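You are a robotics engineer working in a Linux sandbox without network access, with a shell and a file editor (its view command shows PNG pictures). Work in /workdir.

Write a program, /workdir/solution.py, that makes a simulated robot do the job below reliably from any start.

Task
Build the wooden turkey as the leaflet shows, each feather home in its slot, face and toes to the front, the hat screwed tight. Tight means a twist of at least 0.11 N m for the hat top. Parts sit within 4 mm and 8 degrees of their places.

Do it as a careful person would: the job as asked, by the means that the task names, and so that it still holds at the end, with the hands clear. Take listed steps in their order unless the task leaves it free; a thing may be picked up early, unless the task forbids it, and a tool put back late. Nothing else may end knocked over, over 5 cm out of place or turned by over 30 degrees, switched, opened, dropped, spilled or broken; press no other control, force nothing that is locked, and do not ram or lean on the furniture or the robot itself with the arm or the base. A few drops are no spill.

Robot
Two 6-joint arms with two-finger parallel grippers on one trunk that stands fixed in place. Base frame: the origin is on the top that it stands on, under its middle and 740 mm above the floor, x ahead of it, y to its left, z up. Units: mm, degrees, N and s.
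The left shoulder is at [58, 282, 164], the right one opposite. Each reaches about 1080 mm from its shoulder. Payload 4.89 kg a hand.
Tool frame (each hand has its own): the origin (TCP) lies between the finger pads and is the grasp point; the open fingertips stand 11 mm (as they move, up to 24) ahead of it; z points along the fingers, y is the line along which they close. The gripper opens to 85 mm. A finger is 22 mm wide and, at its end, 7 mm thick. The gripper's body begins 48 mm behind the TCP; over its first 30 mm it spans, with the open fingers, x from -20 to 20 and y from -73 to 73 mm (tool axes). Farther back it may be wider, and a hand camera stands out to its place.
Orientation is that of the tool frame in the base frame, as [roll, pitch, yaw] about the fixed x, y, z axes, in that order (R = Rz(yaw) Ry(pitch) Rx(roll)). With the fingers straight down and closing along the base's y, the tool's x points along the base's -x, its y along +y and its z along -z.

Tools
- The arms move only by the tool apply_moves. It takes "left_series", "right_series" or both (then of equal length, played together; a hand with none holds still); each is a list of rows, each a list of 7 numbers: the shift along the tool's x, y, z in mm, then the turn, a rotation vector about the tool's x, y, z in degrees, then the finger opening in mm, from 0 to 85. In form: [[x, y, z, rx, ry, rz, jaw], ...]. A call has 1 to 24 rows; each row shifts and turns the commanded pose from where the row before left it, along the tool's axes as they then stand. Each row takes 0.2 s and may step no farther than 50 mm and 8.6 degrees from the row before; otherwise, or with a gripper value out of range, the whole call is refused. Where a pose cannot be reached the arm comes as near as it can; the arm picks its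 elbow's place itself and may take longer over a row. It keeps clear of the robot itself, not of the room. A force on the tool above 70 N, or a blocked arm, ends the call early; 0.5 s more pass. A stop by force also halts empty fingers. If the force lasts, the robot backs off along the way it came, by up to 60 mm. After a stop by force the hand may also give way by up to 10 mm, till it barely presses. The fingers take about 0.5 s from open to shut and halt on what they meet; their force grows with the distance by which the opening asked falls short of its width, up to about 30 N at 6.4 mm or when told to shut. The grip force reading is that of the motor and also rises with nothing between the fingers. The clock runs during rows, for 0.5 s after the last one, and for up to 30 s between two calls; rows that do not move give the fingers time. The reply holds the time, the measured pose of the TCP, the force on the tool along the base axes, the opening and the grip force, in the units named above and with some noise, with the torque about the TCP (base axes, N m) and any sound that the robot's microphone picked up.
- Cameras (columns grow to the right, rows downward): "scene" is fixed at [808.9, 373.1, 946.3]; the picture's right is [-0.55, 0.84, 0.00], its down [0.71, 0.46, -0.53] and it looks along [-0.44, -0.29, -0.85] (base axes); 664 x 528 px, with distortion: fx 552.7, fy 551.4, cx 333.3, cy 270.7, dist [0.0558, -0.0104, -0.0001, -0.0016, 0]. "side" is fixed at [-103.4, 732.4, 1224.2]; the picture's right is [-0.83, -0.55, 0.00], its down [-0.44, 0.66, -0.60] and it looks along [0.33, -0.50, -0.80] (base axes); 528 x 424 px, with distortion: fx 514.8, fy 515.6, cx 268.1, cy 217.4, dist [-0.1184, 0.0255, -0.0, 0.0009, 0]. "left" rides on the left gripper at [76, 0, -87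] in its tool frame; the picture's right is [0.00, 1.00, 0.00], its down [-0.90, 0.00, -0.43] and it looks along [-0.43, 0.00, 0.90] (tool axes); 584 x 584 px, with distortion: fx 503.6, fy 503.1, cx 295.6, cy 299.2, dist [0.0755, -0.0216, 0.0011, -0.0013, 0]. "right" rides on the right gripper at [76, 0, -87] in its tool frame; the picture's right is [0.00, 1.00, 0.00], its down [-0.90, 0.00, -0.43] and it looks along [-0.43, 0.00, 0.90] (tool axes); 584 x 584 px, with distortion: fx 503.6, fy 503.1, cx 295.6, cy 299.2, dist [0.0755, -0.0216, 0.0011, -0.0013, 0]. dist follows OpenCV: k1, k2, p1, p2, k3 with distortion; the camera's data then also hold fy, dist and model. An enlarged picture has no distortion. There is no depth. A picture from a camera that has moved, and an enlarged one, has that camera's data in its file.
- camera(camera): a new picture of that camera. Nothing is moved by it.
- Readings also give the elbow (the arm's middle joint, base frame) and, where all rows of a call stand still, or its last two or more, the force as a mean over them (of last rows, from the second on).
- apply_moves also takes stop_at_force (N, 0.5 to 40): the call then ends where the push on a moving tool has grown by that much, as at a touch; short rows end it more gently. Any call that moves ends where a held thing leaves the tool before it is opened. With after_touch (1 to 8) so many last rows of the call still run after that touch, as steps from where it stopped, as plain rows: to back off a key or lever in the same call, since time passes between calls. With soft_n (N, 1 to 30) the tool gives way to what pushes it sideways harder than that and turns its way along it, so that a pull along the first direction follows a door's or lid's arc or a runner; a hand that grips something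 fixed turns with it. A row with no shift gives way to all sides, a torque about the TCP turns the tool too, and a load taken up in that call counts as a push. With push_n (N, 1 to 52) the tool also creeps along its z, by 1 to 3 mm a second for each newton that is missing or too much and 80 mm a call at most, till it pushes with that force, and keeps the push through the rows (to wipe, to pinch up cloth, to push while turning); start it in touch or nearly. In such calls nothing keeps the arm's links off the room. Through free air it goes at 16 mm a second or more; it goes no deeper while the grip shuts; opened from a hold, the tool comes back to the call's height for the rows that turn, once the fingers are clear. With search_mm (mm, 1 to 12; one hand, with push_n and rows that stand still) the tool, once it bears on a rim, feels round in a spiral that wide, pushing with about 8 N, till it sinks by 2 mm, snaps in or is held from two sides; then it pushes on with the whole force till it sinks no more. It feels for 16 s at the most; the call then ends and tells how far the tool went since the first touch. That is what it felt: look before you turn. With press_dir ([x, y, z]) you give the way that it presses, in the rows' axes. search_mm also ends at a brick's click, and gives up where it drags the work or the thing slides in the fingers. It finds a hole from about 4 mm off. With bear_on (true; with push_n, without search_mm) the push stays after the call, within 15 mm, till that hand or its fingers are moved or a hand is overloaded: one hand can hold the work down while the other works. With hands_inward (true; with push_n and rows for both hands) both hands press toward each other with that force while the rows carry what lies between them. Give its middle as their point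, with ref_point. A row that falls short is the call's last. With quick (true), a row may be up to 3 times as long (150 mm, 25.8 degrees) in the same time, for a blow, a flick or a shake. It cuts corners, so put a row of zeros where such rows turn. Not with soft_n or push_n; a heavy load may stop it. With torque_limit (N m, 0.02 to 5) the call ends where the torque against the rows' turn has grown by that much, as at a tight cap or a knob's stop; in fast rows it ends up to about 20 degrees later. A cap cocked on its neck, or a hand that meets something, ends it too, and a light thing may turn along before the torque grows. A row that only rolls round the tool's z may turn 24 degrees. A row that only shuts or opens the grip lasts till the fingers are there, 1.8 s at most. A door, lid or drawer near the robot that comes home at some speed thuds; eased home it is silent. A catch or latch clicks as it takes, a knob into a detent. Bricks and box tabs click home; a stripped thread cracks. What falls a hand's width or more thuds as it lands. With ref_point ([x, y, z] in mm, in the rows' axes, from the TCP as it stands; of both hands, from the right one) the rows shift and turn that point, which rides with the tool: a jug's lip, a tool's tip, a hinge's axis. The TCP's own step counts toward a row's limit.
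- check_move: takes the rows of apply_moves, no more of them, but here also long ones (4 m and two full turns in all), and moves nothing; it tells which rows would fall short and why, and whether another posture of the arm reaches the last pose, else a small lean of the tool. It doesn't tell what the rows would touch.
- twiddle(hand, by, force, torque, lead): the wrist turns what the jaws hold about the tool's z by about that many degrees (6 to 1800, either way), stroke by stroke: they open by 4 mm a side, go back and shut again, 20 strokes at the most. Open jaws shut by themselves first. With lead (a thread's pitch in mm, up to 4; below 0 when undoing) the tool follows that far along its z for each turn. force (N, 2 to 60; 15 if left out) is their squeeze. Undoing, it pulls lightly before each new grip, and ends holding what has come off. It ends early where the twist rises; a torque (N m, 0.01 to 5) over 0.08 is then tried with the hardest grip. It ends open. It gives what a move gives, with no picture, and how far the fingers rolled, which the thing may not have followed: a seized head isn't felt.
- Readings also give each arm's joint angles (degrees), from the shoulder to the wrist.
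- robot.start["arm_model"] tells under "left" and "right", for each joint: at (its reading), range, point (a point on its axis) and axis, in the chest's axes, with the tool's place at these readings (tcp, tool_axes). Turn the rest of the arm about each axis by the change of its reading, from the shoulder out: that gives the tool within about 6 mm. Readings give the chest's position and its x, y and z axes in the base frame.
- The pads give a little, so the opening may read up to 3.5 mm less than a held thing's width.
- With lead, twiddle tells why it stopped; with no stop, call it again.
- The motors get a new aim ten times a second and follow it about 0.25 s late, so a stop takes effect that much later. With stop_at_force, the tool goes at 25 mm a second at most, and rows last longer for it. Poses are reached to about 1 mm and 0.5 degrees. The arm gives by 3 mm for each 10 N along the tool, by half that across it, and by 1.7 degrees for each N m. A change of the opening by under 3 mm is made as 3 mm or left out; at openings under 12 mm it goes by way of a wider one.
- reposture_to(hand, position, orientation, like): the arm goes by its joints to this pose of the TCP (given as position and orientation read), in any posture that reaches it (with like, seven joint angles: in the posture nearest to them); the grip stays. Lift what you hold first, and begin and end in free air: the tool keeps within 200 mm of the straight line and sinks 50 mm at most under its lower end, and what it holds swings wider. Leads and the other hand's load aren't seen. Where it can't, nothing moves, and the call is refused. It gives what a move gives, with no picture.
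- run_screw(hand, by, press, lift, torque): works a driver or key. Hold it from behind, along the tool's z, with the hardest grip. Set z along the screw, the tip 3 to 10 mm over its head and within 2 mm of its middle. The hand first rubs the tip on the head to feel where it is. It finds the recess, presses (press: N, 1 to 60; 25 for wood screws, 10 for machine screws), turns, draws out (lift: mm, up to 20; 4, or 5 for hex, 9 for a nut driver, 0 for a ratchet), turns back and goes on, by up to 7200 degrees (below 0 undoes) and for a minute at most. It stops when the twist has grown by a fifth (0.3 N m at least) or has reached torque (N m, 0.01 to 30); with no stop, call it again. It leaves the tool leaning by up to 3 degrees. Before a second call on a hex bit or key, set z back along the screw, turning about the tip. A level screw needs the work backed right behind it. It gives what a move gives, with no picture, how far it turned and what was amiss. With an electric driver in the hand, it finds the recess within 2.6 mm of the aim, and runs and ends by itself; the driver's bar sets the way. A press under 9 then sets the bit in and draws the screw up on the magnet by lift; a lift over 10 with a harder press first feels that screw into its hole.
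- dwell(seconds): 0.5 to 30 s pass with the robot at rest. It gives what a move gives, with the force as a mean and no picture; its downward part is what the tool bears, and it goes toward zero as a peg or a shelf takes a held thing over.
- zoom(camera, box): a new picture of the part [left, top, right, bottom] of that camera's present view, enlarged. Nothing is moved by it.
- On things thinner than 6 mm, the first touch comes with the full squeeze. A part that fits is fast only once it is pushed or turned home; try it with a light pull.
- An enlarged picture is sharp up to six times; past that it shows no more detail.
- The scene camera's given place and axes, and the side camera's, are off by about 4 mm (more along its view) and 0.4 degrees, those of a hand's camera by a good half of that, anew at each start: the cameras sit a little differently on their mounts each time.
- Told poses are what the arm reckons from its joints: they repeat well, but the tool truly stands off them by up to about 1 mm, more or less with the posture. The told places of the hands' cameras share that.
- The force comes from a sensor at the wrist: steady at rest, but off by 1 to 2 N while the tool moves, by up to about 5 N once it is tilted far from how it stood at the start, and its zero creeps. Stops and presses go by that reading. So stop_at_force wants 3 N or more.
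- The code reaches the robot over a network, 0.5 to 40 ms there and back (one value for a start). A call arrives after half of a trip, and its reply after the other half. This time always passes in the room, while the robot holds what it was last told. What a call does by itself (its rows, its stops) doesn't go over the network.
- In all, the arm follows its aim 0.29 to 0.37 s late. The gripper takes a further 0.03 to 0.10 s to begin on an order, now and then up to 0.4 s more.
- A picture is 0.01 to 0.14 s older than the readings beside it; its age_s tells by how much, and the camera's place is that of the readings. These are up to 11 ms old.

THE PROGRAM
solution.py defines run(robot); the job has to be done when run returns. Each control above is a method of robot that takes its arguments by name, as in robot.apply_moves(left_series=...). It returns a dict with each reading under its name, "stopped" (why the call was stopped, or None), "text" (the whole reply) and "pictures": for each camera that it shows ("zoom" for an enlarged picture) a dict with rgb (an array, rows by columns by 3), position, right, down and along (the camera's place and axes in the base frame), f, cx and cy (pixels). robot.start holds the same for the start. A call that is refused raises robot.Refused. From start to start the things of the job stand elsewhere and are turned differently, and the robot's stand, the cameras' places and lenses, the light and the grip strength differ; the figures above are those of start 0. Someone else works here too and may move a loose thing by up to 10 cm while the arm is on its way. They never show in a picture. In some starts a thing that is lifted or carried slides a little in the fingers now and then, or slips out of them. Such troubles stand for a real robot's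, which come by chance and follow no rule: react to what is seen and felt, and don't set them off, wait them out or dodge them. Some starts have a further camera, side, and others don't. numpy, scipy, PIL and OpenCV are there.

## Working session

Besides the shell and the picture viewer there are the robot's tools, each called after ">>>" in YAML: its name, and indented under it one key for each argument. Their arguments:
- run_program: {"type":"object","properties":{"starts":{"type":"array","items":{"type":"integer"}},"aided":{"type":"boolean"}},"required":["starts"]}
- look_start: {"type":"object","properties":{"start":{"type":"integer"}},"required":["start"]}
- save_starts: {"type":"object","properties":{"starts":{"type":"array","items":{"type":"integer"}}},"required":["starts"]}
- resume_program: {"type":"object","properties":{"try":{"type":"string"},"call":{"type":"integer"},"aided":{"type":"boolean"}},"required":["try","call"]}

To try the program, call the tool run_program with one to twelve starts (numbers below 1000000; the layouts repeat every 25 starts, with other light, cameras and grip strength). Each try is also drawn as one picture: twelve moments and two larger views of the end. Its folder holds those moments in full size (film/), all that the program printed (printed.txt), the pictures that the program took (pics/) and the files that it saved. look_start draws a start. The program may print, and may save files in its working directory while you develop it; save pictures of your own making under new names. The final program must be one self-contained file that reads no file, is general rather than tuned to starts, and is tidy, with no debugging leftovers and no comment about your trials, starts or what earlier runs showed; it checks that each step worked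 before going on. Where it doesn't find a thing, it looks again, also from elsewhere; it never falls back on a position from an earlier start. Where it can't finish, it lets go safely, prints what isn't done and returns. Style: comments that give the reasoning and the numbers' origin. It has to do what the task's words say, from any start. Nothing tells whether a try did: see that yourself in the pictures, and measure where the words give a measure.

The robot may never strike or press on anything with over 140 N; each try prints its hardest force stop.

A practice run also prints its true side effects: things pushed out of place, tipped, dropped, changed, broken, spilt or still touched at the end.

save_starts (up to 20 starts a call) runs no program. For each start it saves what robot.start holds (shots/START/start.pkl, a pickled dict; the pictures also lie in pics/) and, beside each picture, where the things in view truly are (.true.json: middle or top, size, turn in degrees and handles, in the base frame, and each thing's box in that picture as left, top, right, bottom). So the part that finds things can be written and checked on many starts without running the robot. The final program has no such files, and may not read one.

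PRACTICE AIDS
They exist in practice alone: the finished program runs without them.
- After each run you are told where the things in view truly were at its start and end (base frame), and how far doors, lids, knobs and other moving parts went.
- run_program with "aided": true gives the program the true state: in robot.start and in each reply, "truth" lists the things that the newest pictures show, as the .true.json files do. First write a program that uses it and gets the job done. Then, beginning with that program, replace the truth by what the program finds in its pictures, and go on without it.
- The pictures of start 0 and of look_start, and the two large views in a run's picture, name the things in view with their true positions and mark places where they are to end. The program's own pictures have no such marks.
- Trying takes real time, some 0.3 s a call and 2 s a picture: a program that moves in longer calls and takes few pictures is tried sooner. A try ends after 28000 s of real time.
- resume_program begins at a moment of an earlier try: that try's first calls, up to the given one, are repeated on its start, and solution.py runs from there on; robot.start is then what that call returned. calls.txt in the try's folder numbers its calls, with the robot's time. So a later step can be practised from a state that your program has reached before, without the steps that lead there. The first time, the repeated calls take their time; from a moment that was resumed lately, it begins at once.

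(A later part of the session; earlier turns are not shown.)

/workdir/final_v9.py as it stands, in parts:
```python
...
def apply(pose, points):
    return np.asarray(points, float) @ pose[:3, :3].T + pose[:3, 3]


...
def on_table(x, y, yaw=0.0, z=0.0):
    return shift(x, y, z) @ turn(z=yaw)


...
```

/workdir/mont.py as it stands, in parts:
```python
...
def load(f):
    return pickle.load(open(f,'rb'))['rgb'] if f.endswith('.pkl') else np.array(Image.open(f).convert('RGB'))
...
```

View /workdir/v/b.png

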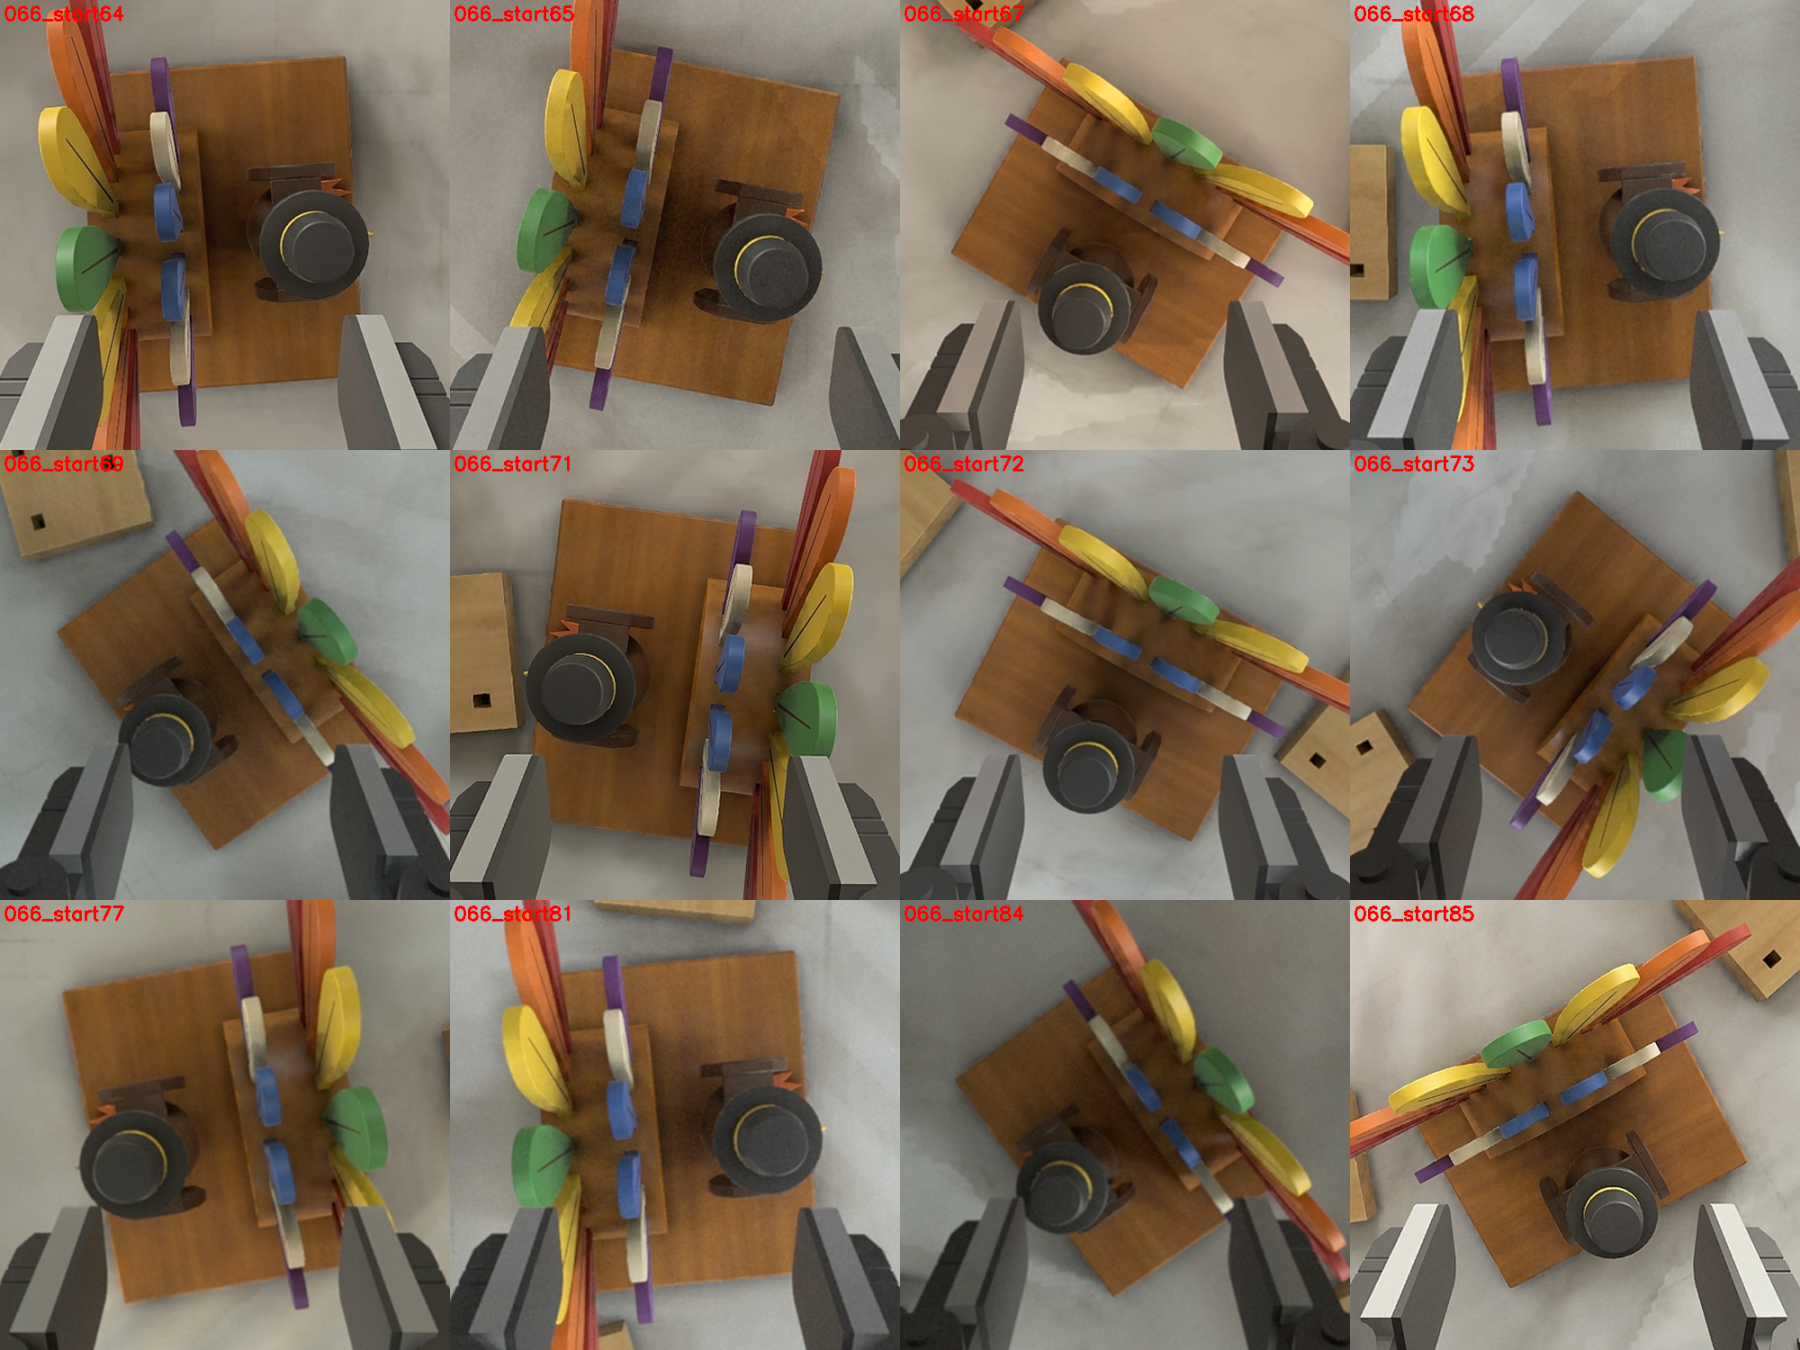

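View /workdir/v/a.png

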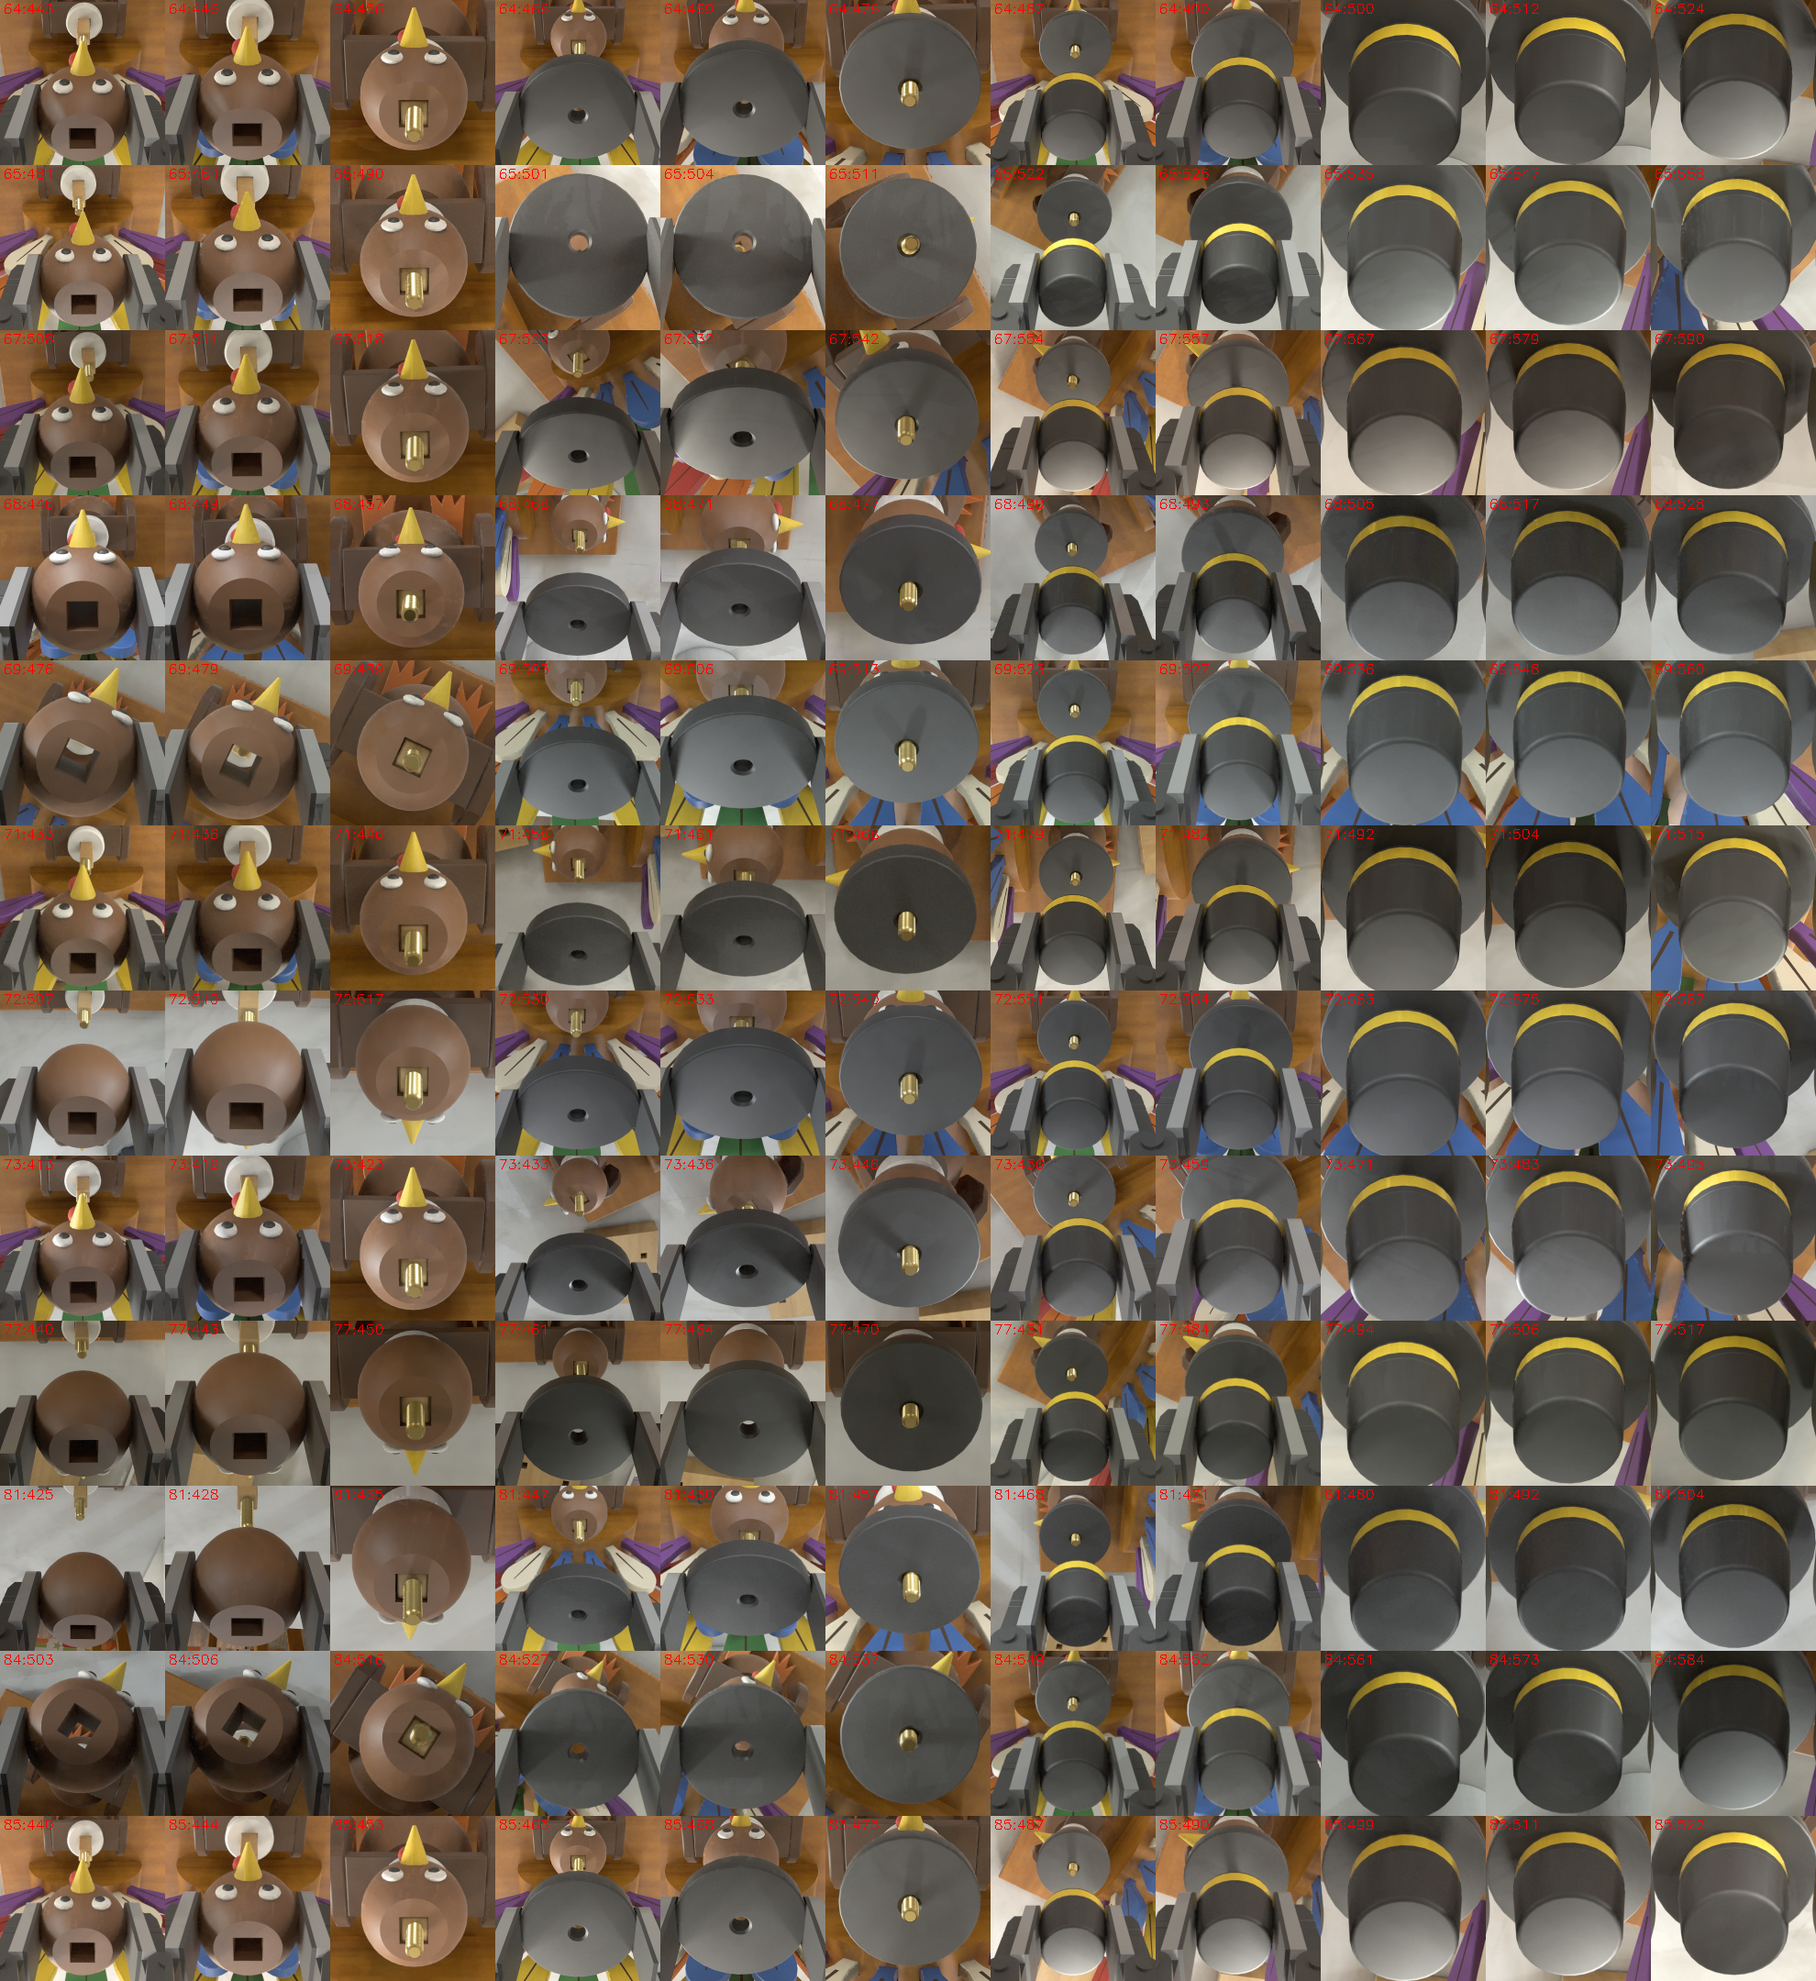

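```bash
cd /workdir && cat > s71.py <<'E'
import json,cv2,numpy as np
import final_v9 as S
ims=[]
for n in ['007_left','029_right','033_left','037_right','040_right','054_left']:
    f='runs/066_start71/pics/'+n
    j=json.load(open(f+'.json')); im=cv2.imread(f+'.png')
    c=j.get('camera',j) if isinstance(j.get('camera'),dict) else j
    R=np.array([c['right'],c['down'],c['along']]); p=np.array(c['position'])
    P=S.apply(S.on_table(353,134,179),[(x,y,20) for x,y,_ in S.STAND_RIM])
    L=(P-p)@R.T; fx=c.get('f',c.get('fx')); uv=(fx*L[:,:2]/L[:,2:]+[c['cx'],c['cy']]).astype(np.int32)
    cv2.polylines(im,[uv],True,(0,255,0),1); cv2.putText(im,n,(4,20),0,0.7,(0,0,255),2); ims.append(cv2.resize(im,(460,460)))
cv2.imwrite('v/a.png',np.vstack([np.hstack(ims[:3]),np.hstack(ims[3:])]))
E
python3 s71.py
```

```text
(no output)
```

View /workdir/v/a.png

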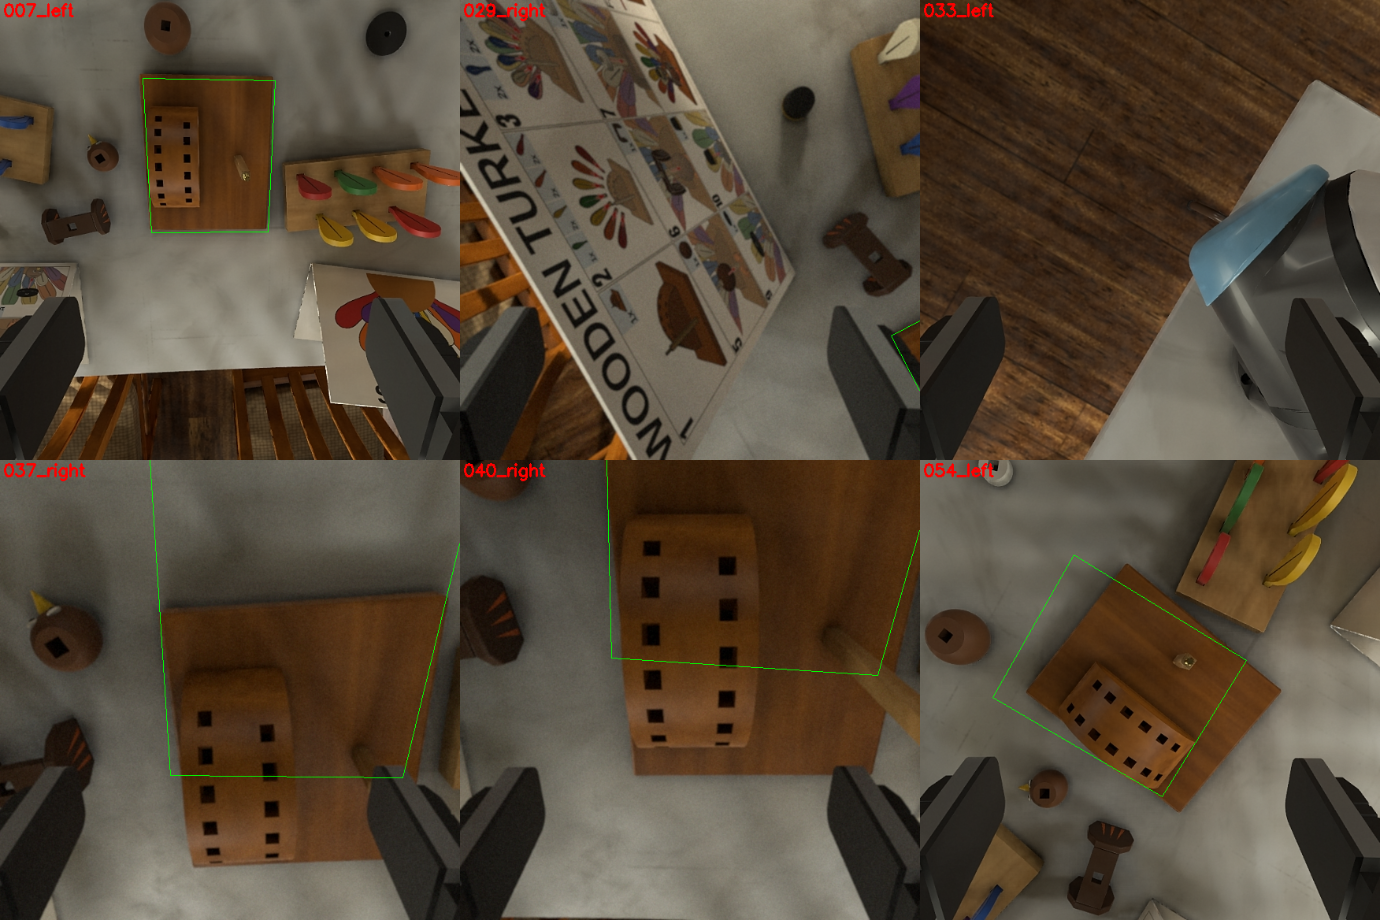

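>>> run_program:
  starts: [1000,2007,3012,40001,50005,60004,70021,80003,900024,123413,654318,777720]

```text
start 1000: the program ran to its end; ended at 806 s after 480 calls; force stops 0; side effects: none; picture: runs/067_start1000/film.png
truly, at the start (base frame, mm): turkey stand middle [245.0, 82.0, 81.0], turned -91.0 degrees; red feather middle [308.0, 331.0, 75.0], turned -107.0 degrees; orange feather middle [356.0, 492.0, 75.0], turned -107.0 degrees; yellow feather middle [393.0, 393.0, 75.0], turned -107.0 degrees; green feather middle [324.0, 385.0, 75.0], turned -107.0 degrees; yellow feather middle [377.0, 340.0, 75.0], turned -107.0 degrees; orange feather middle [340.0, 439.0, 75.0], turned -107.0 degrees; red feather middle [410.0, 447.0, 75.0], turned -107.0 degrees; purple feather middle [377.0, -163.0, 51.0], turned -62.0 degrees; cream feather middle [309.0, -172.0, 51.0], turned -62.0 degrees; blue feather middle [354.0, -121.0, 51.0], turned -62.0 degrees; blue feather middle [286.0, -130.0, 51.0], turned -62.0 degrees; cream feather middle [399.0, -206.0, 51.0], turned -62.0 degrees; purple feather middle [331.0, -214.0, 51.0], turned -62.0 degrees; orange feet middle [152.0, 276.0, 5.0], turned -6.0 degrees; turkey body middle [36.0, -280.0, 28.0], turned -138.0 degrees
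truly, at the end (base frame, mm): turkey stand middle [241.0, 69.0, 81.0], turned -93.0 degrees; red feather middle [299.0, -29.0, 87.0], turned 87.0 degrees; orange feather middle [301.0, -4.0, 113.0], turned 87.0 degrees; yellow feather middle [302.0, 28.0, 129.0], turned -93.0 degrees; green feather middle [304.0, 66.0, 136.0], turned -93.0 degrees; yellow feather middle [306.0, 103.0, 129.0], turned -93.0 degrees; orange feather middle [308.0, 135.0, 113.0], turned -93.0 degrees; red feather middle [309.0, 160.0, 87.0], turned -93.0 degrees; purple feather middle [271.0, 133.0, 84.0], turned 87.0 degrees; cream feather middle [270.0, 110.0, 102.0], turned -93.0 degrees; blue feather middle [269.0, 83.0, 111.0], turned -93.0 degrees; blue feather middle [267.0, 52.0, 111.0], turned -93.0 degrees; cream feather middle [265.0, 25.0, 102.0], turned -93.0 degrees; purple feather middle [264.0, 2.0, 84.0], turned -93.0 degrees; orange feet middle [185.0, 72.0, 25.0], turned -93.0 degrees; turkey body middle [198.0, 72.0, 58.0], turned -3.0 degrees
Trying again: the long red feather did not go in.
The turkey is built and its hat is tight.

start 2007: the program ran to its end; ended at 843 s after 494 calls; force stops 0; side effects: none; picture: runs/067_start2007/film.png
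truly, at the start (base frame, mm): turkey stand middle [383.0, 145.0, 81.0], turned -95.0 degrees; red feather middle [286.0, 352.0, 75.0], turned -58.0 degrees; orange feather middle [197.0, 495.0, 75.0], turned -58.0 degrees; yellow feather middle [296.0, 457.0, 75.0], turned -58.0 degrees; green feather middle [256.0, 399.0, 75.0], turned -58.0 degrees; yellow feather middle [325.0, 409.0, 75.0], turned -58.0 degrees; orange feather middle [227.0, 447.0, 75.0], turned -58.0 degrees; red feather middle [266.0, 505.0, 75.0], turned -58.0 degrees; purple feather middle [241.0, -106.0, 51.0], turned -103.0 degrees; cream feather middle [184.0, -69.0, 51.0], turned -103.0 degrees; blue feather middle [252.0, -59.0, 51.0], turned -103.0 degrees; blue feather middle [195.0, -22.0, 51.0], turned -103.0 degrees; cream feather middle [230.0, -153.0, 51.0], turned -103.0 degrees; purple feather middle [173.0, -115.0, 51.0], turned -103.0 degrees; orange feet middle [174.0, 97.0, 5.0], turned 91.0 degrees; turkey body middle [300.0, -230.0, 28.0], turned 171.0 degrees
truly, at the end (base frame, mm): turkey stand middle [380.0, 147.0, 81.0], turned -95.0 degrees; red feather middle [451.0, 235.0, 87.0], turned -95.0 degrees; orange feather middle [438.0, 72.0, 113.0], turned 85.0 degrees; yellow feather middle [440.0, 104.0, 129.0], turned 85.0 degrees; green feather middle [443.0, 141.0, 136.0], turned -95.0 degrees; yellow feather middle [448.0, 178.0, 129.0], turned -95.0 degrees; orange feather middle [450.0, 210.0, 113.0], turned -95.0 degrees; red feather middle [435.0, 47.0, 87.0], turned 85.0 degrees; purple feather middle [413.0, 210.0, 84.0], turned -95.0 degrees; cream feather middle [411.0, 187.0, 102.0], turned -95.0 degrees; blue feather middle [408.0, 160.0,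 111.0], turned -95.0 degrees; blue feather middle [406.0, 129.0, 111.0], turned -95.0 degrees; cream feather middle [404.0, 102.0, 102.0], turned -95.0 degrees; purple feather middle [402.0, 79.0, 84.0], turned -95.0 degrees; orange feet middle [324.0, 151.0, 25.0], turned -95.0 degrees; turkey body middle [337.0, 150.0, 58.0], turned 177.0 degrees
Trying again: the long orange feather did not go in.
Trying again: the long orange feather did not go in.
The turkey is built and its hat is tight.

start 3012: the program ran to its end; ended at 868 s after 509 calls; force stops 0; side effects: none; picture: runs/067_start3012/film.png
truly, at the start (base frame, mm): turkey stand middle [399.0, -123.0, 81.0], turned 89.0 degrees; red feather middle [309.0, 93.0, 75.0], turned -124.0 degrees; orange feather middle [404.0, 231.0, 75.0], turned -124.0 degrees; yellow feather middle [410.0, 126.0, 75.0], turned -124.0 degrees; green feather middle [341.0, 139.0, 75.0], turned -124.0 degrees; yellow feather middle [378.0, 80.0, 75.0], turned -124.0 degrees; orange feather middle [373.0, 185.0, 75.0], turned -124.0 degrees; red feather middle [441.0, 172.0, 75.0], turned -124.0 degrees; purple feather middle [391.0, -437.0, 51.0], turned -80.0 degrees; cream feather middle [324.0, -425.0, 51.0], turned -80.0 degrees; blue feather middle [383.0, -390.0, 51.0], turned -80.0 degrees; blue feather middle [315.0, -378.0, 51.0], turned -80.0 degrees; cream feather middle [400.0, -485.0, 51.0], turned -80.0 degrees; purple feather middle [332.0, -472.0, 51.0], turned -80.0 degrees; orange feet middle [139.0, -294.0, 5.0], turned -1.0 degrees; turkey body middle [200.0, -190.0, 28.0], turned -161.0 degrees
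truly, at the end (base frame, mm): turkey stand middle [399.0, -121.0, 81.0], turned 89.0 degrees; red feather middle [335.0, -215.0, 87.0], turned 89.0 degrees; orange feather middle [337.0, -51.0, 113.0], turned -91.0 degrees; yellow feather middle [336.0, -83.0, 129.0], turned -91.0 degrees; green feather middle [336.0, -120.0, 136.0], turned -91.0 degrees; yellow feather middle [335.0, -158.0, 129.0], turned -91.0 degrees; orange feather middle [335.0, -190.0, 113.0], turned -91.0 degrees; red feather middle [338.0, -26.0, 87.0], turned -91.0 degrees; purple feather middle [371.0, -187.0, 84.0], turned -91.0 degrees; cream feather middle [373.0, -78.0, 102.0], turned 89.0 degrees; blue feather middle [371.0, -136.0, 111.0], turned -91.0 degrees; blue feather middle [372.0, -106.0, 111.0], turned -91.0 degrees; cream feather middle [371.0, -164.0, 102.0], turned -91.0 degrees; purple feather middle [373.0, -55.0, 84.0], turned 89.0 degrees; orange feet middle [455.0, -122.0, 25.0], turned 90.0 degrees; turkey body middle [442.0, -122.0, 58.0], turned 179.0 degrees
Trying again: the hat has been moved.
The turkey is built and its hat is tight.

start 40001: the program ran to its end; ended at 801 s after 476 calls; force stops 0; side effects: none; picture: runs/067_start40001/film.png
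truly, at the start (base frame, mm): turkey stand middle [505.0, 82.0, 81.0], turned -170.0 degrees; red feather middle [331.0, 230.0, 75.0], turned -87.0 degrees; orange feather middle [322.0, 398.0, 75.0], turned -87.0 degrees; yellow feather middle [391.0, 318.0, 75.0], turned -87.0 degrees; green feather middle [328.0, 286.0, 75.0], turned -87.0 degrees; yellow feather middle [394.0, 262.0, 75.0], turned -87.0 degrees; orange feather middle [325.0, 342.0, 75.0], turned -87.0 degrees; red feather middle [388.0, 374.0, 75.0], turned -87.0 degrees; purple feather middle [391.0, -187.0, 51.0], turned -106.0 degrees; cream feather middle [336.0, -147.0, 51.0], turned -106.0 degrees; blue feather middle [404.0, -141.0, 51.0], turned -106.0 degrees; blue feather middle [349.0, -101.0, 51.0], turned -106.0 degrees; cream feather middle [378.0, -234.0, 51.0], turned -106.0 degrees; purple feather middle [323.0, -193.0, 51.0], turned -106.0 degrees; orange feet middle [226.0, -10.0, 5.0], turned -148.0 degrees; turkey body middle [128.0, -128.0, 28.0], turned -113.0 degrees
truly, at the end (base frame, mm): turkey stand middle [446.0, 75.0, 81.0], turned -138.0 degrees; red feather middle [419.0, -35.0, 87.0], turned -138.0 degrees; orange feather middle [437.0, -18.0, 113.0], turned -138.0 degrees; yellow feather middle [462.0, 3.0, 129.0], turned -138.0 degrees; green feather middle [489.0, 29.0, 136.0], turned -137.0 degrees; yellow feather middle [516.0, 54.0, 129.0], turned -138.0 degrees; orange feather middle [541.0, 75.0, 113.0], turned -138.0 degrees; red feather middle [558.0, 93.0, 87.0], turned -138.0 degrees; purple feather middle [513.0, 100.0, 84.0], turned 42.0 degrees; cream feather middle [496.0, 84.0, 102.0], turned -138.0 degrees; blue feather middle [453.0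, 45.0, 111.0], turned -138.0 degrees; blue feather middle [476.0, 66.0, 111.0], turned -138.0 degrees; cream feather middle [433.0, 27.0, 102.0], turned -138.0 degrees; purple feather middle [416.0, 11.0, 84.0], turned -138.0 degrees; orange feet middle [409.0, 118.0, 25.0], turned -140.0 degrees; turkey body middle [417.0, 107.0, 58.0], turned -48.0 degrees
The turkey is built and its hat is tight.

start 50005: the program ran to its end; ended at 831 s after 481 calls; force stops 0; side effects: none; picture: runs/067_start50005/film.png
truly, at the start (base frame, mm): turkey stand middle [168.0, 63.0, 81.0], turned -92.0 degrees; red feather middle [261.0, 248.0, 75.0], turned -104.0 degrees; orange feather middle [302.0, 411.0, 75.0], turned -104.0 degrees; yellow feather middle [344.0, 314.0, 75.0], turned -104.0 degrees; green feather middle [275.0, 302.0, 75.0], turned -104.0 degrees; yellow feather middle [330.0, 259.0, 75.0], turned -104.0 degrees; orange feather middle [288.0, 356.0, 75.0], turned -104.0 degrees; red feather middle [357.0, 368.0, 75.0], turned -104.0 degrees; purple feather middle [370.0, -241.0, 51.0], turned -93.0 degrees; cream feather middle [307.0, -214.0, 51.0], turned -93.0 degrees; blue feather middle [373.0, -193.0, 51.0], turned -93.0 degrees; blue feather middle [310.0, -166.0, 51.0], turned -93.0 degrees; cream feather middle [368.0, -289.0, 51.0], turned -93.0 degrees; purple feather middle [305.0, -262.0, 51.0], turned -93.0 degrees; orange feet middle [101.0, -156.0, 5.0], turned 35.0 degrees; turkey body middle [233.0, -108.0, 28.0], turned -101.0 degrees
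truly, at the end (base frame, mm): turkey stand middle [211.0, 92.0, 81.0], turned -116.0 degrees; red feather middle [226.0, -20.0, 87.0], turned -116.0 degrees; orange feather middle [238.0, 2.0, 113.0], turned 64.0 degrees; yellow feather middle [251.0, 31.0, 129.0], turned -116.0 degrees; green feather middle [268.0, 64.0, 136.0], turned -116.0 degrees; yellow feather middle [284.0, 98.0, 129.0], turned -116.0 degrees; orange feather middle [299.0, 126.0, 113.0], turned -116.0 degrees; red feather middle [309.0, 149.0, 87.0], turned -116.0 degrees; purple feather middle [265.0, 139.0, 84.0], turned 64.0 degrees; cream feather middle [254.0, 118.0, 102.0], turned -116.0 degrees; blue feather middle [229.0, 66.0, 111.0], turned -116.0 degrees; blue feather middle [243.0, 94.0, 111.0], turned -116.0 degrees; cream feather middle [217.0, 42.0, 102.0], turned -116.0 degrees; purple feather middle [207.0, 21.0, 84.0], turned -116.0 degrees; orange feet middle [161.0, 117.0, 25.0], turned -116.0 degrees; turkey body middle [173.0, 111.0, 58.0], turned -116.0 degrees
Trying again: the short cream feather did not go in.
The turkey is built and its hat is tight.

start 60004: the program ran to its end; ended at 1001 s after 547 calls; force stops 0; side effects: none; picture: runs/067_start60004/film.png
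truly, at the start (base frame, mm): turkey stand middle [225.0, -118.0, 81.0], turned -170.0 degrees; red feather middle [248.0, 60.0, 75.0], turned -104.0 degrees; orange feather middle [288.0, 223.0, 75.0], turned -104.0 degrees; yellow feather middle [330.0, 126.0, 75.0], turned -104.0 degrees; green feather middle [261.0, 114.0, 75.0], turned -104.0 degrees; yellow feather middle [316.0, 72.0, 75.0], turned -104.0 degrees; orange feather middle [275.0, 168.0, 75.0], turned -104.0 degrees; red feather middle [343.0, 180.0, 75.0], turned -104.0 degrees; purple feather middle [311.0, -344.0, 51.0], turned -83.0 degrees; cream feather middle [244.0, -328.0, 51.0], turned -83.0 degrees; blue feather middle [305.0, -296.0, 51.0], turned -83.0 degrees; blue feather middle [238.0, -280.0, 51.0], turned -83.0 degrees; cream feather middle [317.0, -391.0, 51.0], turned -83.0 degrees; purple feather middle [250.0, -376.0, 51.0], turned -83.0 degrees; orange feet middle [482.0, -29.0, 5.0], turned -105.0 degrees; turkey body middle [386.0, -536.0, 28.0], turned 106.0 degrees
truly, at the end (base frame, mm): turkey stand middle [235.0, -107.0, 81.0], turned -177.0 degrees; red feather middle [333.0, -165.0, 87.0], turned -177.0 degrees; orange feather middle [169.0, -174.0, 113.0], turned -177.0 degrees; yellow feather middle [201.0, -172.0, 129.0], turned -177.0 degrees; green feather middle [238.0, -170.0, 136.0], turned -177.0 degrees; yellow feather middle [275.0, -168.0, 129.0], turned -177.0 degrees; orange feather middle [307.0, -166.0, 113.0], turned -177.0 degrees; red feather middle [144.0, -175.0, 87.0], turned -177.0 degrees; purple feather middle [302.0, -131.0, 84.0], turned 3.0 degrees; cream feather middle [279.0, -132.0, 102.0], turned 3.0 degrees; blue feather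 middle [221.0, -135.0, 111.0], turned -177.0 degrees; blue feather middle [252.0, -133.0, 111.0], turned 3.0 degrees; cream feather middle [194.0, -136.0, 102.0], turned -177.0 degrees; purple feather middle [171.0, -137.0, 84.0], turned 3.0 degrees; orange feet middle [232.0, -51.0, 25.0], turned -177.0 degrees; turkey body middle [232.0, -64.0, 58.0], turned -177.0 degrees
Trying again: the long red feather did not go in.
The turkey is built and its hat is tight.

start 70021: the program ran to its end; ended at 804 s after 487 calls; force stops 0; side effects: none; picture: runs/067_start70021/film.png
truly, at the start (base frame, mm): turkey stand middle [353.0, 134.0, 81.0], turned 179.0 degrees; red feather middle [381.0, 269.0, 75.0], turned -85.0 degrees; orange feather middle [366.0, 436.0, 75.0], turned -85.0 degrees; yellow feather middle [437.0, 358.0, 75.0], turned -85.0 degrees; green feather middle [376.0, 325.0, 75.0], turned -85.0 degrees; yellow feather middle [442.0, 302.0, 75.0], turned -85.0 degrees; orange feather middle [371.0, 381.0, 75.0], turned -85.0 degrees; red feather middle [432.0, 414.0, 75.0], turned -85.0 degrees; purple feather middle [347.0, -186.0, 51.0], turned -103.0 degrees; cream feather middle [290.0, -147.0, 51.0], turned -103.0 degrees; blue feather middle [358.0, -139.0, 51.0], turned -103.0 degrees; blue feather middle [301.0, -101.0, 51.0], turned -103.0 degrees; cream feather middle [336.0, -232.0, 51.0], turned -103.0 degrees; purple feather middle [279.0, -194.0, 51.0], turned -103.0 degrees; orange feet middle [71.0, -149.0, 5.0], turned 166.0 degrees; turkey body middle [191.0, 87.0, 28.0], turned -99.0 degrees
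truly, at the end (base frame, mm): turkey stand middle [351.0, 105.0, 81.0], turned -180.0 degrees; red feather middle [446.0, 42.0, 87.0], turned -180.0 degrees; orange feather middle [282.0, 42.0, 113.0], turned -180.0 degrees; yellow feather middle [314.0, 43.0, 129.0], turned -180.0 degrees; green feather middle [351.0, 42.0, 136.0], turned -180.0 degrees; yellow feather middle [389.0, 43.0, 129.0], turned -180.0 degrees; orange feather middle [421.0, 42.0, 113.0], turned -180.0 degrees; red feather middle [257.0, 42.0, 87.0], turned 0.0 degrees; purple feather middle [417.0, 78.0, 84.0], turned 0.0 degrees; cream feather middle [394.0, 78.0, 102.0], turned 0.0 degrees; blue feather middle [336.0, 78.0, 111.0], turned 0.0 degrees; blue feather middle [367.0, 78.0, 111.0], turned -180.0 degrees; cream feather middle [309.0, 78.0, 102.0], turned 0.0 degrees; purple feather middle [286.0, 78.0, 84.0], turned -180.0 degrees; orange feet middle [352.0, 162.0, 25.0], turned -180.0 degrees; turkey body middle [351.0, 148.0, 58.0], turned -90.0 degrees
The turkey is built and its hat is tight.

start 80003: the program ran to its end; ended at 931 s after 543 calls; force stops 0; side effects: none; picture: runs/067_start80003/film.png
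truly, at the start (base frame, mm): turkey stand middle [190.0, 20.0, 81.0], turned -90.0 degrees; red feather middle [275.0, 169.0, 75.0], turned -88.0 degrees; orange feather middle [271.0, 337.0, 75.0], turned -88.0 degrees; yellow feather middle [337.0, 255.0, 75.0], turned -88.0 degrees; green feather middle [274.0, 225.0, 75.0], turned -88.0 degrees; yellow feather middle [338.0, 199.0, 75.0], turned -88.0 degrees; orange feather middle [272.0, 281.0, 75.0], turned -88.0 degrees; red feather middle [336.0, 311.0, 75.0], turned -88.0 degrees; purple feather middle [328.0, -201.0, 51.0], turned -89.0 degrees; cream feather middle [264.0, -178.0, 51.0], turned -89.0 degrees; blue feather middle [327.0, -153.0, 51.0], turned -89.0 degrees; blue feather middle [263.0, -130.0, 51.0], turned -89.0 degrees; cream feather middle [329.0, -249.0, 51.0], turned -89.0 degrees; purple feather middle [265.0, -226.0, 51.0], turned -89.0 degrees; orange feet middle [-5.0, 137.0, 5.0], turned -5.0 degrees; turkey body middle [194.0, -263.0, 28.0], turned 171.0 degrees
truly, at the end (base frame, mm): turkey stand middle [233.0, 20.0, 81.0], turned -90.0 degrees; red feather middle [295.0, 115.0, 87.0], turned 90.0 degrees; orange feather middle [297.0, -49.0, 113.0], turned -90.0 degrees; yellow feather middle [296.0, 58.0, 129.0], turned -90.0 degrees; green feather middle [296.0, 21.0, 136.0], turned -90.0 degrees; yellow feather middle [296.0, -17.0, 129.0], turned -90.0 degrees; orange feather middle [296.0, 90.0, 113.0], turned 90.0 degrees; red feather middle [297.0, -74.0, 87.0], turned 90.0 degrees; purple feather middle [260.0, 86.0, 84.0], turned -90.0 degrees; cream feather middle [260.0, 63.0, 102.0], turned -90.0 degrees; blue feather middle [260.0, 36.0, 111.0], turned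 -90.0 degrees; blue feather middle [260.0, 5.0, 111.0], turned -90.0 degrees; cream feather middle [261.0, -22.0, 102.0], turned -90.0 degrees; purple feather middle [261.0, -45.0, 84.0], turned -90.0 degrees; orange feet middle [176.0, 19.0, 25.0], turned -87.0 degrees; turkey body middle [190.0, 20.0, 58.0], turned 179.0 degrees
Trying again: the stand is not where it was.
Trying again: the long orange feather did not go in.
Trying again: the long yellow feather is not in that hole.
Trying again: the fingers met something on their way to the short blue feather.
Trying again: the fingers met something on their way to the short blue feather.
The turkey is built and its hat is tight.

start 900024: the program ran to its end; ended at 1021 s after 543 calls; force stops 0; side effects: none; picture: runs/067_start900024/film.png
truly, at the start (base frame, mm): turkey stand middle [307.0, 103.0, 81.0], turned -91.0 degrees; red feather middle [355.0, 281.0, 75.0], turned -111.0 degrees; orange feather middle [414.0, 438.0, 75.0], turned -111.0 degrees; yellow feather middle [444.0, 337.0, 75.0], turned -111.0 degrees; green feather middle [375.0, 334.0, 75.0], turned -111.0 degrees; yellow feather middle [425.0, 285.0, 75.0], turned -111.0 degrees; orange feather middle [394.0, 386.0, 75.0], turned -111.0 degrees; red feather middle [464.0, 390.0, 75.0], turned -111.0 degrees; purple feather middle [410.0, -225.0, 51.0], turned -102.0 degrees; cream feather middle [352.0, -188.0, 51.0], turned -102.0 degrees; blue feather middle [420.0, -178.0, 51.0], turned -102.0 degrees; blue feather middle [363.0, -141.0, 51.0], turned -102.0 degrees; cream feather middle [399.0, -272.0, 51.0], turned -102.0 degrees; purple feather middle [342.0, -235.0, 51.0], turned -102.0 degrees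; orange feet middle [505.0, 136.0, 5.0], turned -55.0 degrees; turkey body middle [244.0, -257.0, 28.0], turned 177.0 degrees
truly, at the end (base frame, mm): turkey stand middle [305.0, 104.0, 81.0], turned -91.0 degrees; red feather middle [370.0, 197.0, 87.0], turned -91.0 degrees; orange feather middle [368.0, 33.0, 113.0], turned 89.0 degrees; yellow feather middle [368.0, 65.0, 129.0], turned -91.0 degrees; green feather middle [368.0, 103.0, 136.0], turned -91.0 degrees; yellow feather middle [370.0, 140.0, 129.0], turned -91.0 degrees; orange feather middle [371.0, 172.0, 113.0], turned -91.0 degrees; red feather middle [366.0, 8.0, 87.0], turned -91.0 degrees; purple feather middle [331.0, 38.0, 84.0], turned -91.0 degrees; cream feather middle [333.0, 146.0, 102.0], turned -91.0 degrees; blue feather middle [332.0, 88.0, 111.0], turned -91.0 degrees; blue feather middle [332.0, 119.0, 111.0], turned -91.0 degrees; cream feather middle [331.0, 61.0, 102.0], turned -91.0 degrees; purple feather middle [334.0, 169.0, 84.0], turned -91.0 degrees; orange feet middle [248.0, 105.0, 25.0], turned -92.0 degrees; turkey body middle [262.0, 105.0, 58.0], turned 178.0 degrees
Trying again: the long red feather did not go in.
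Trying again: the short purple feather did not go in.
Trying again: the short blue feather did not go in.
Trying again: the left arm did not get through: stopped in row 5 (left hand): the held thing left the tool; the commanded pose is now the measured one.
The turkey is built and its hat is tight.

start 123413: the program ran to its end; ended at 867 s after 518 calls; force stops 0; side effects: none; picture: runs/067_start123413/film.png
truly, at the start (base frame, mm): turkey stand middle [217.0, 101.0, 81.0], turned -3.0 degrees; red feather middle [345.0, 255.0, 75.0], turned -86.0 degrees; orange feather middle [334.0, 423.0, 75.0], turned -86.0 degrees; yellow feather middle [403.0, 343.0, 75.0], turned -86.0 degrees; green feather middle [341.0, 311.0, 75.0], turned -86.0 degrees; yellow feather middle [407.0, 287.0, 75.0], turned -86.0 degrees; orange feather middle [338.0, 367.0, 75.0], turned -86.0 degrees; red feather middle [400.0, 399.0, 75.0], turned -86.0 degrees; purple feather middle [399.0, -151.0, 51.0], turned -74.0 degrees; cream feather middle [331.0, -145.0, 51.0], turned -74.0 degrees; blue feather middle [386.0, -105.0, 51.0], turned -74.0 degrees; blue feather middle [318.0, -99.0, 51.0], turned -74.0 degrees; cream feather middle [413.0, -197.0, 51.0], turned -74.0 degrees; purple feather middle [344.0, -192.0, 51.0], turned -74.0 degrees; orange feet middle [210.0, -76.0, 5.0], turned 44.0 degrees; turkey body middle [241.0, -342.0, 28.0], turned -16.0 degrees
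truly, at the end (base frame, mm): turkey stand middle [216.0, 101.0, 81.0], turned -4.0 degrees; red feather middle [126.0, 170.0, 87.0], turned 176.0 degrees; orange feather middle [289.0, 159.0, 113.0], turned 176.0 degrees; yellow feather middle [258.0, 161.0, 129.0], turned 176.0 degrees; green feather middle [220.0, 164.0, 136.0], turned 176.0 degrees; yellow feather middle [183.0, 166.0, 129.0], turned -4.0 degrees; orange feather middle [151.0, 168.0, 113.0], turned -4.0 degrees; red feather middle [315.0, 157.0, 87.0], turned 176.0 degrees; purple feather middle [152.0, 132.0, 84.0], turned 176.0 degrees; cream feather middle [175.0, 131.0, 102.0], turned -4.0 degrees; blue feather middle [233.0, 126.0, 111.0], turned -4.0 degrees; blue feather middle [202.0, 129.0, 111.0], turned -4.0 degrees; cream feather middle [260.0, 124.0, 102.0], turned -4.0 degrees; purple feather middle [283.0, 123.0, 84.0], turned -4.0 degrees; orange feet middle [212.0, 44.0, 25.0], turned -4.0 degrees; turkey body middle [213.0, 58.0, 58.0], turned -90.0 degrees
Trying again: the long orange feather did not go in.
Trying again: the long green feather did not go in.
Trying again: the short cream feather did not go in.
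Trying again: the body did not go in.
Trying again: the wings has been moved.
The turkey is built and its hat is tight.

start 654318: the program ran to its end; ended at 1015 s after 571 calls; force stops 0; side effects: none; picture: runs/067_start654318/film.png
truly, at the start (base frame, mm): turkey stand middle [368.0, 14.0, 81.0], turned 4.0 degrees; red feather middle [338.0, 161.0, 75.0], turned -90.0 degrees; orange feather middle [338.0, 329.0, 75.0], turned -90.0 degrees; yellow feather middle [402.0, 245.0, 75.0], turned -90.0 degrees; green feather middle [338.0, 217.0, 75.0], turned -90.0 degrees; yellow feather middle [402.0, 189.0, 75.0], turned -90.0 degrees; orange feather middle [338.0, 273.0, 75.0], turned -90.0 degrees; red feather middle [402.0, 301.0, 75.0], turned -90.0 degrees; purple feather middle [382.0, -306.0, 51.0], turned -100.0 degrees; cream feather middle [323.0, -272.0, 51.0], turned -100.0 degrees; blue feather middle [390.0, -259.0, 51.0], turned -100.0 degrees; blue feather middle [331.0, -225.0, 51.0], turned -100.0 degrees; cream feather middle [374.0, -354.0, 51.0], turned -100.0 degrees; purple feather middle [315.0, -319.0, 51.0], turned -100.0 degrees; orange feet middle [92.0, -116.0, 5.0], turned 162.0 degrees; turkey body middle [167.0, -302.0, 28.0], turned -128.0 degrees
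truly, at the end (base frame, mm): turkey stand middle [364.0, 15.0, 81.0], turned 3.0 degrees; red feather middle [456.0, 83.0, 87.0], turned 3.0 degrees; orange feather middle [430.0, 81.0, 113.0], turned -177.0 degrees; yellow feather middle [398.0, 80.0, 129.0], turned -177.0 degrees; green feather middle [361.0, 78.0, 136.0], turned -177.0 degrees; yellow feather middle [324.0, 76.0, 129.0], turned -177.0 degrees; orange feather middle [292.0, 74.0, 113.0], turned 3.0 degrees; red feather middle [267.0, 73.0, 87.0], turned -177.0 degrees; purple feather middle [297.0, 39.0, 84.0], turned 3.0 degrees; cream feather middle [320.0, 40.0, 102.0], turned -177.0 degrees; blue feather middle [348.0, 42.0, 111.0], turned 3.0 degrees; blue feather middle [378.0, 43.0, 111.0], turned 3.0 degrees; cream feather middle [406.0, 44.0, 102.0], turned 3.0 degrees; purple feather middle [429.0, 46.0, 84.0], turned 3.0 degrees; orange feet middle [367.0, -41.0, 25.0], turned 2.0 degrees; turkey body middle [367.0, -28.0, 58.0], turned -88.0 degrees
Trying again: the long red feather did not go in.
Trying again: the long orange feather did not go in.
Trying again: the long orange feather did not go in.
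Trying again: the short purple feather did not go in.
Trying again: the feet did not go in.
Trying again: the left arm did not get through: stopped in row 7 (left hand): the held thing left the tool; the commanded pose is now the measured one.
The turkey is built and its hat is tight.

start 777720: the program ran to its end; ended at 900 s after 547 calls; force stops 0; side effects: none; picture: runs/067_start777720/film.png
truly, at the start (base frame, mm): turkey stand middle [252.0, 55.0, 81.0], turned 114.0 degrees; red feather middle [279.0, 274.0, 75.0], turned -104.0 degrees; orange feather middle [319.0, 438.0, 75.0], turned -104.0 degrees; yellow feather middle [361.0, 341.0, 75.0], turned -104.0 degrees; green feather middle [292.0, 329.0, 75.0], turned -104.0 degrees; yellow feather middle [347.0, 286.0, 75.0], turned -104.0 degrees; orange feather middle [305.0, 383.0, 75.0], turned -104.0 degrees; red feather middle [374.0, 395.0, 75.0], turned -104.0 degrees; purple feather middle [317.0, -197.0, 51.0], turned -70.0 degrees; cream feather middle [249.0, -197.0, 51.0], turned -70.0 degrees; blue feather middle [300.0, -152.0, 51.0], turned -70.0 degrees; blue feather middle [232.0, -152.0, 51.0], turned -70.0 degrees; cream feather middle [334.0, -242.0, 51.0], turned -70.0 degrees; purple feather middle [265.0, -242.0, 51.0], turned -70.0 degrees; orange feet middle [422.0, -297.0, 5.0], turned 80.0 degrees; turkey body middle [495.0, 81.0, 28.0], turned -136.0 degrees
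truly, at the end (base frame, mm): turkey stand middle [251.0, 49.0, 81.0], turned 116.0 degrees; red feather middle [238.0, -64.0, 87.0], turned 116.0 degrees; orange feather middle [163.0, 82.0, 113.0], turned -64.0 degrees; yellow feather middle [178.0, 54.0, 129.0], turned 116.0 degrees; green feather middle [195.0, 21.0, 136.0], turned 116.0 degrees; yellow feather middle [212.0, -13.0, 129.0], turned -64.0 degrees; orange feather middle [225.0, -42.0, 113.0], turned 116.0 degrees; red feather middle [154.0, 106.0, 87.0], turned -64.0 degrees; purple feather middle [257.0, -22.0, 84.0], turned -64.0 degrees; cream feather middle [246.0, -2.0, 102.0], turned -64.0 degrees; blue feather middle [234.0, 23.0, 111.0], turned -64.0 degrees; blue feather middle [220.0, 50.0, 111.0], turned -64.0 degrees; cream feather middle [208.0, 75.0, 102.0], turned -64.0 degrees; purple feather middle [198.0, 96.0, 84.0], turned -64.0 degrees; orange feet middle [302.0, 73.0, 25.0], turned 116.0 degrees; turkey body middle [290.0, 68.0, 58.0], turned -153.0 degrees
Trying again: the long red feather did not go in.
Trying again: the long red feather did not go in.
Trying again: the long red feather did not go in.
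Trying again: the feet has been moved.
The turkey is built and its hat is tight.
```

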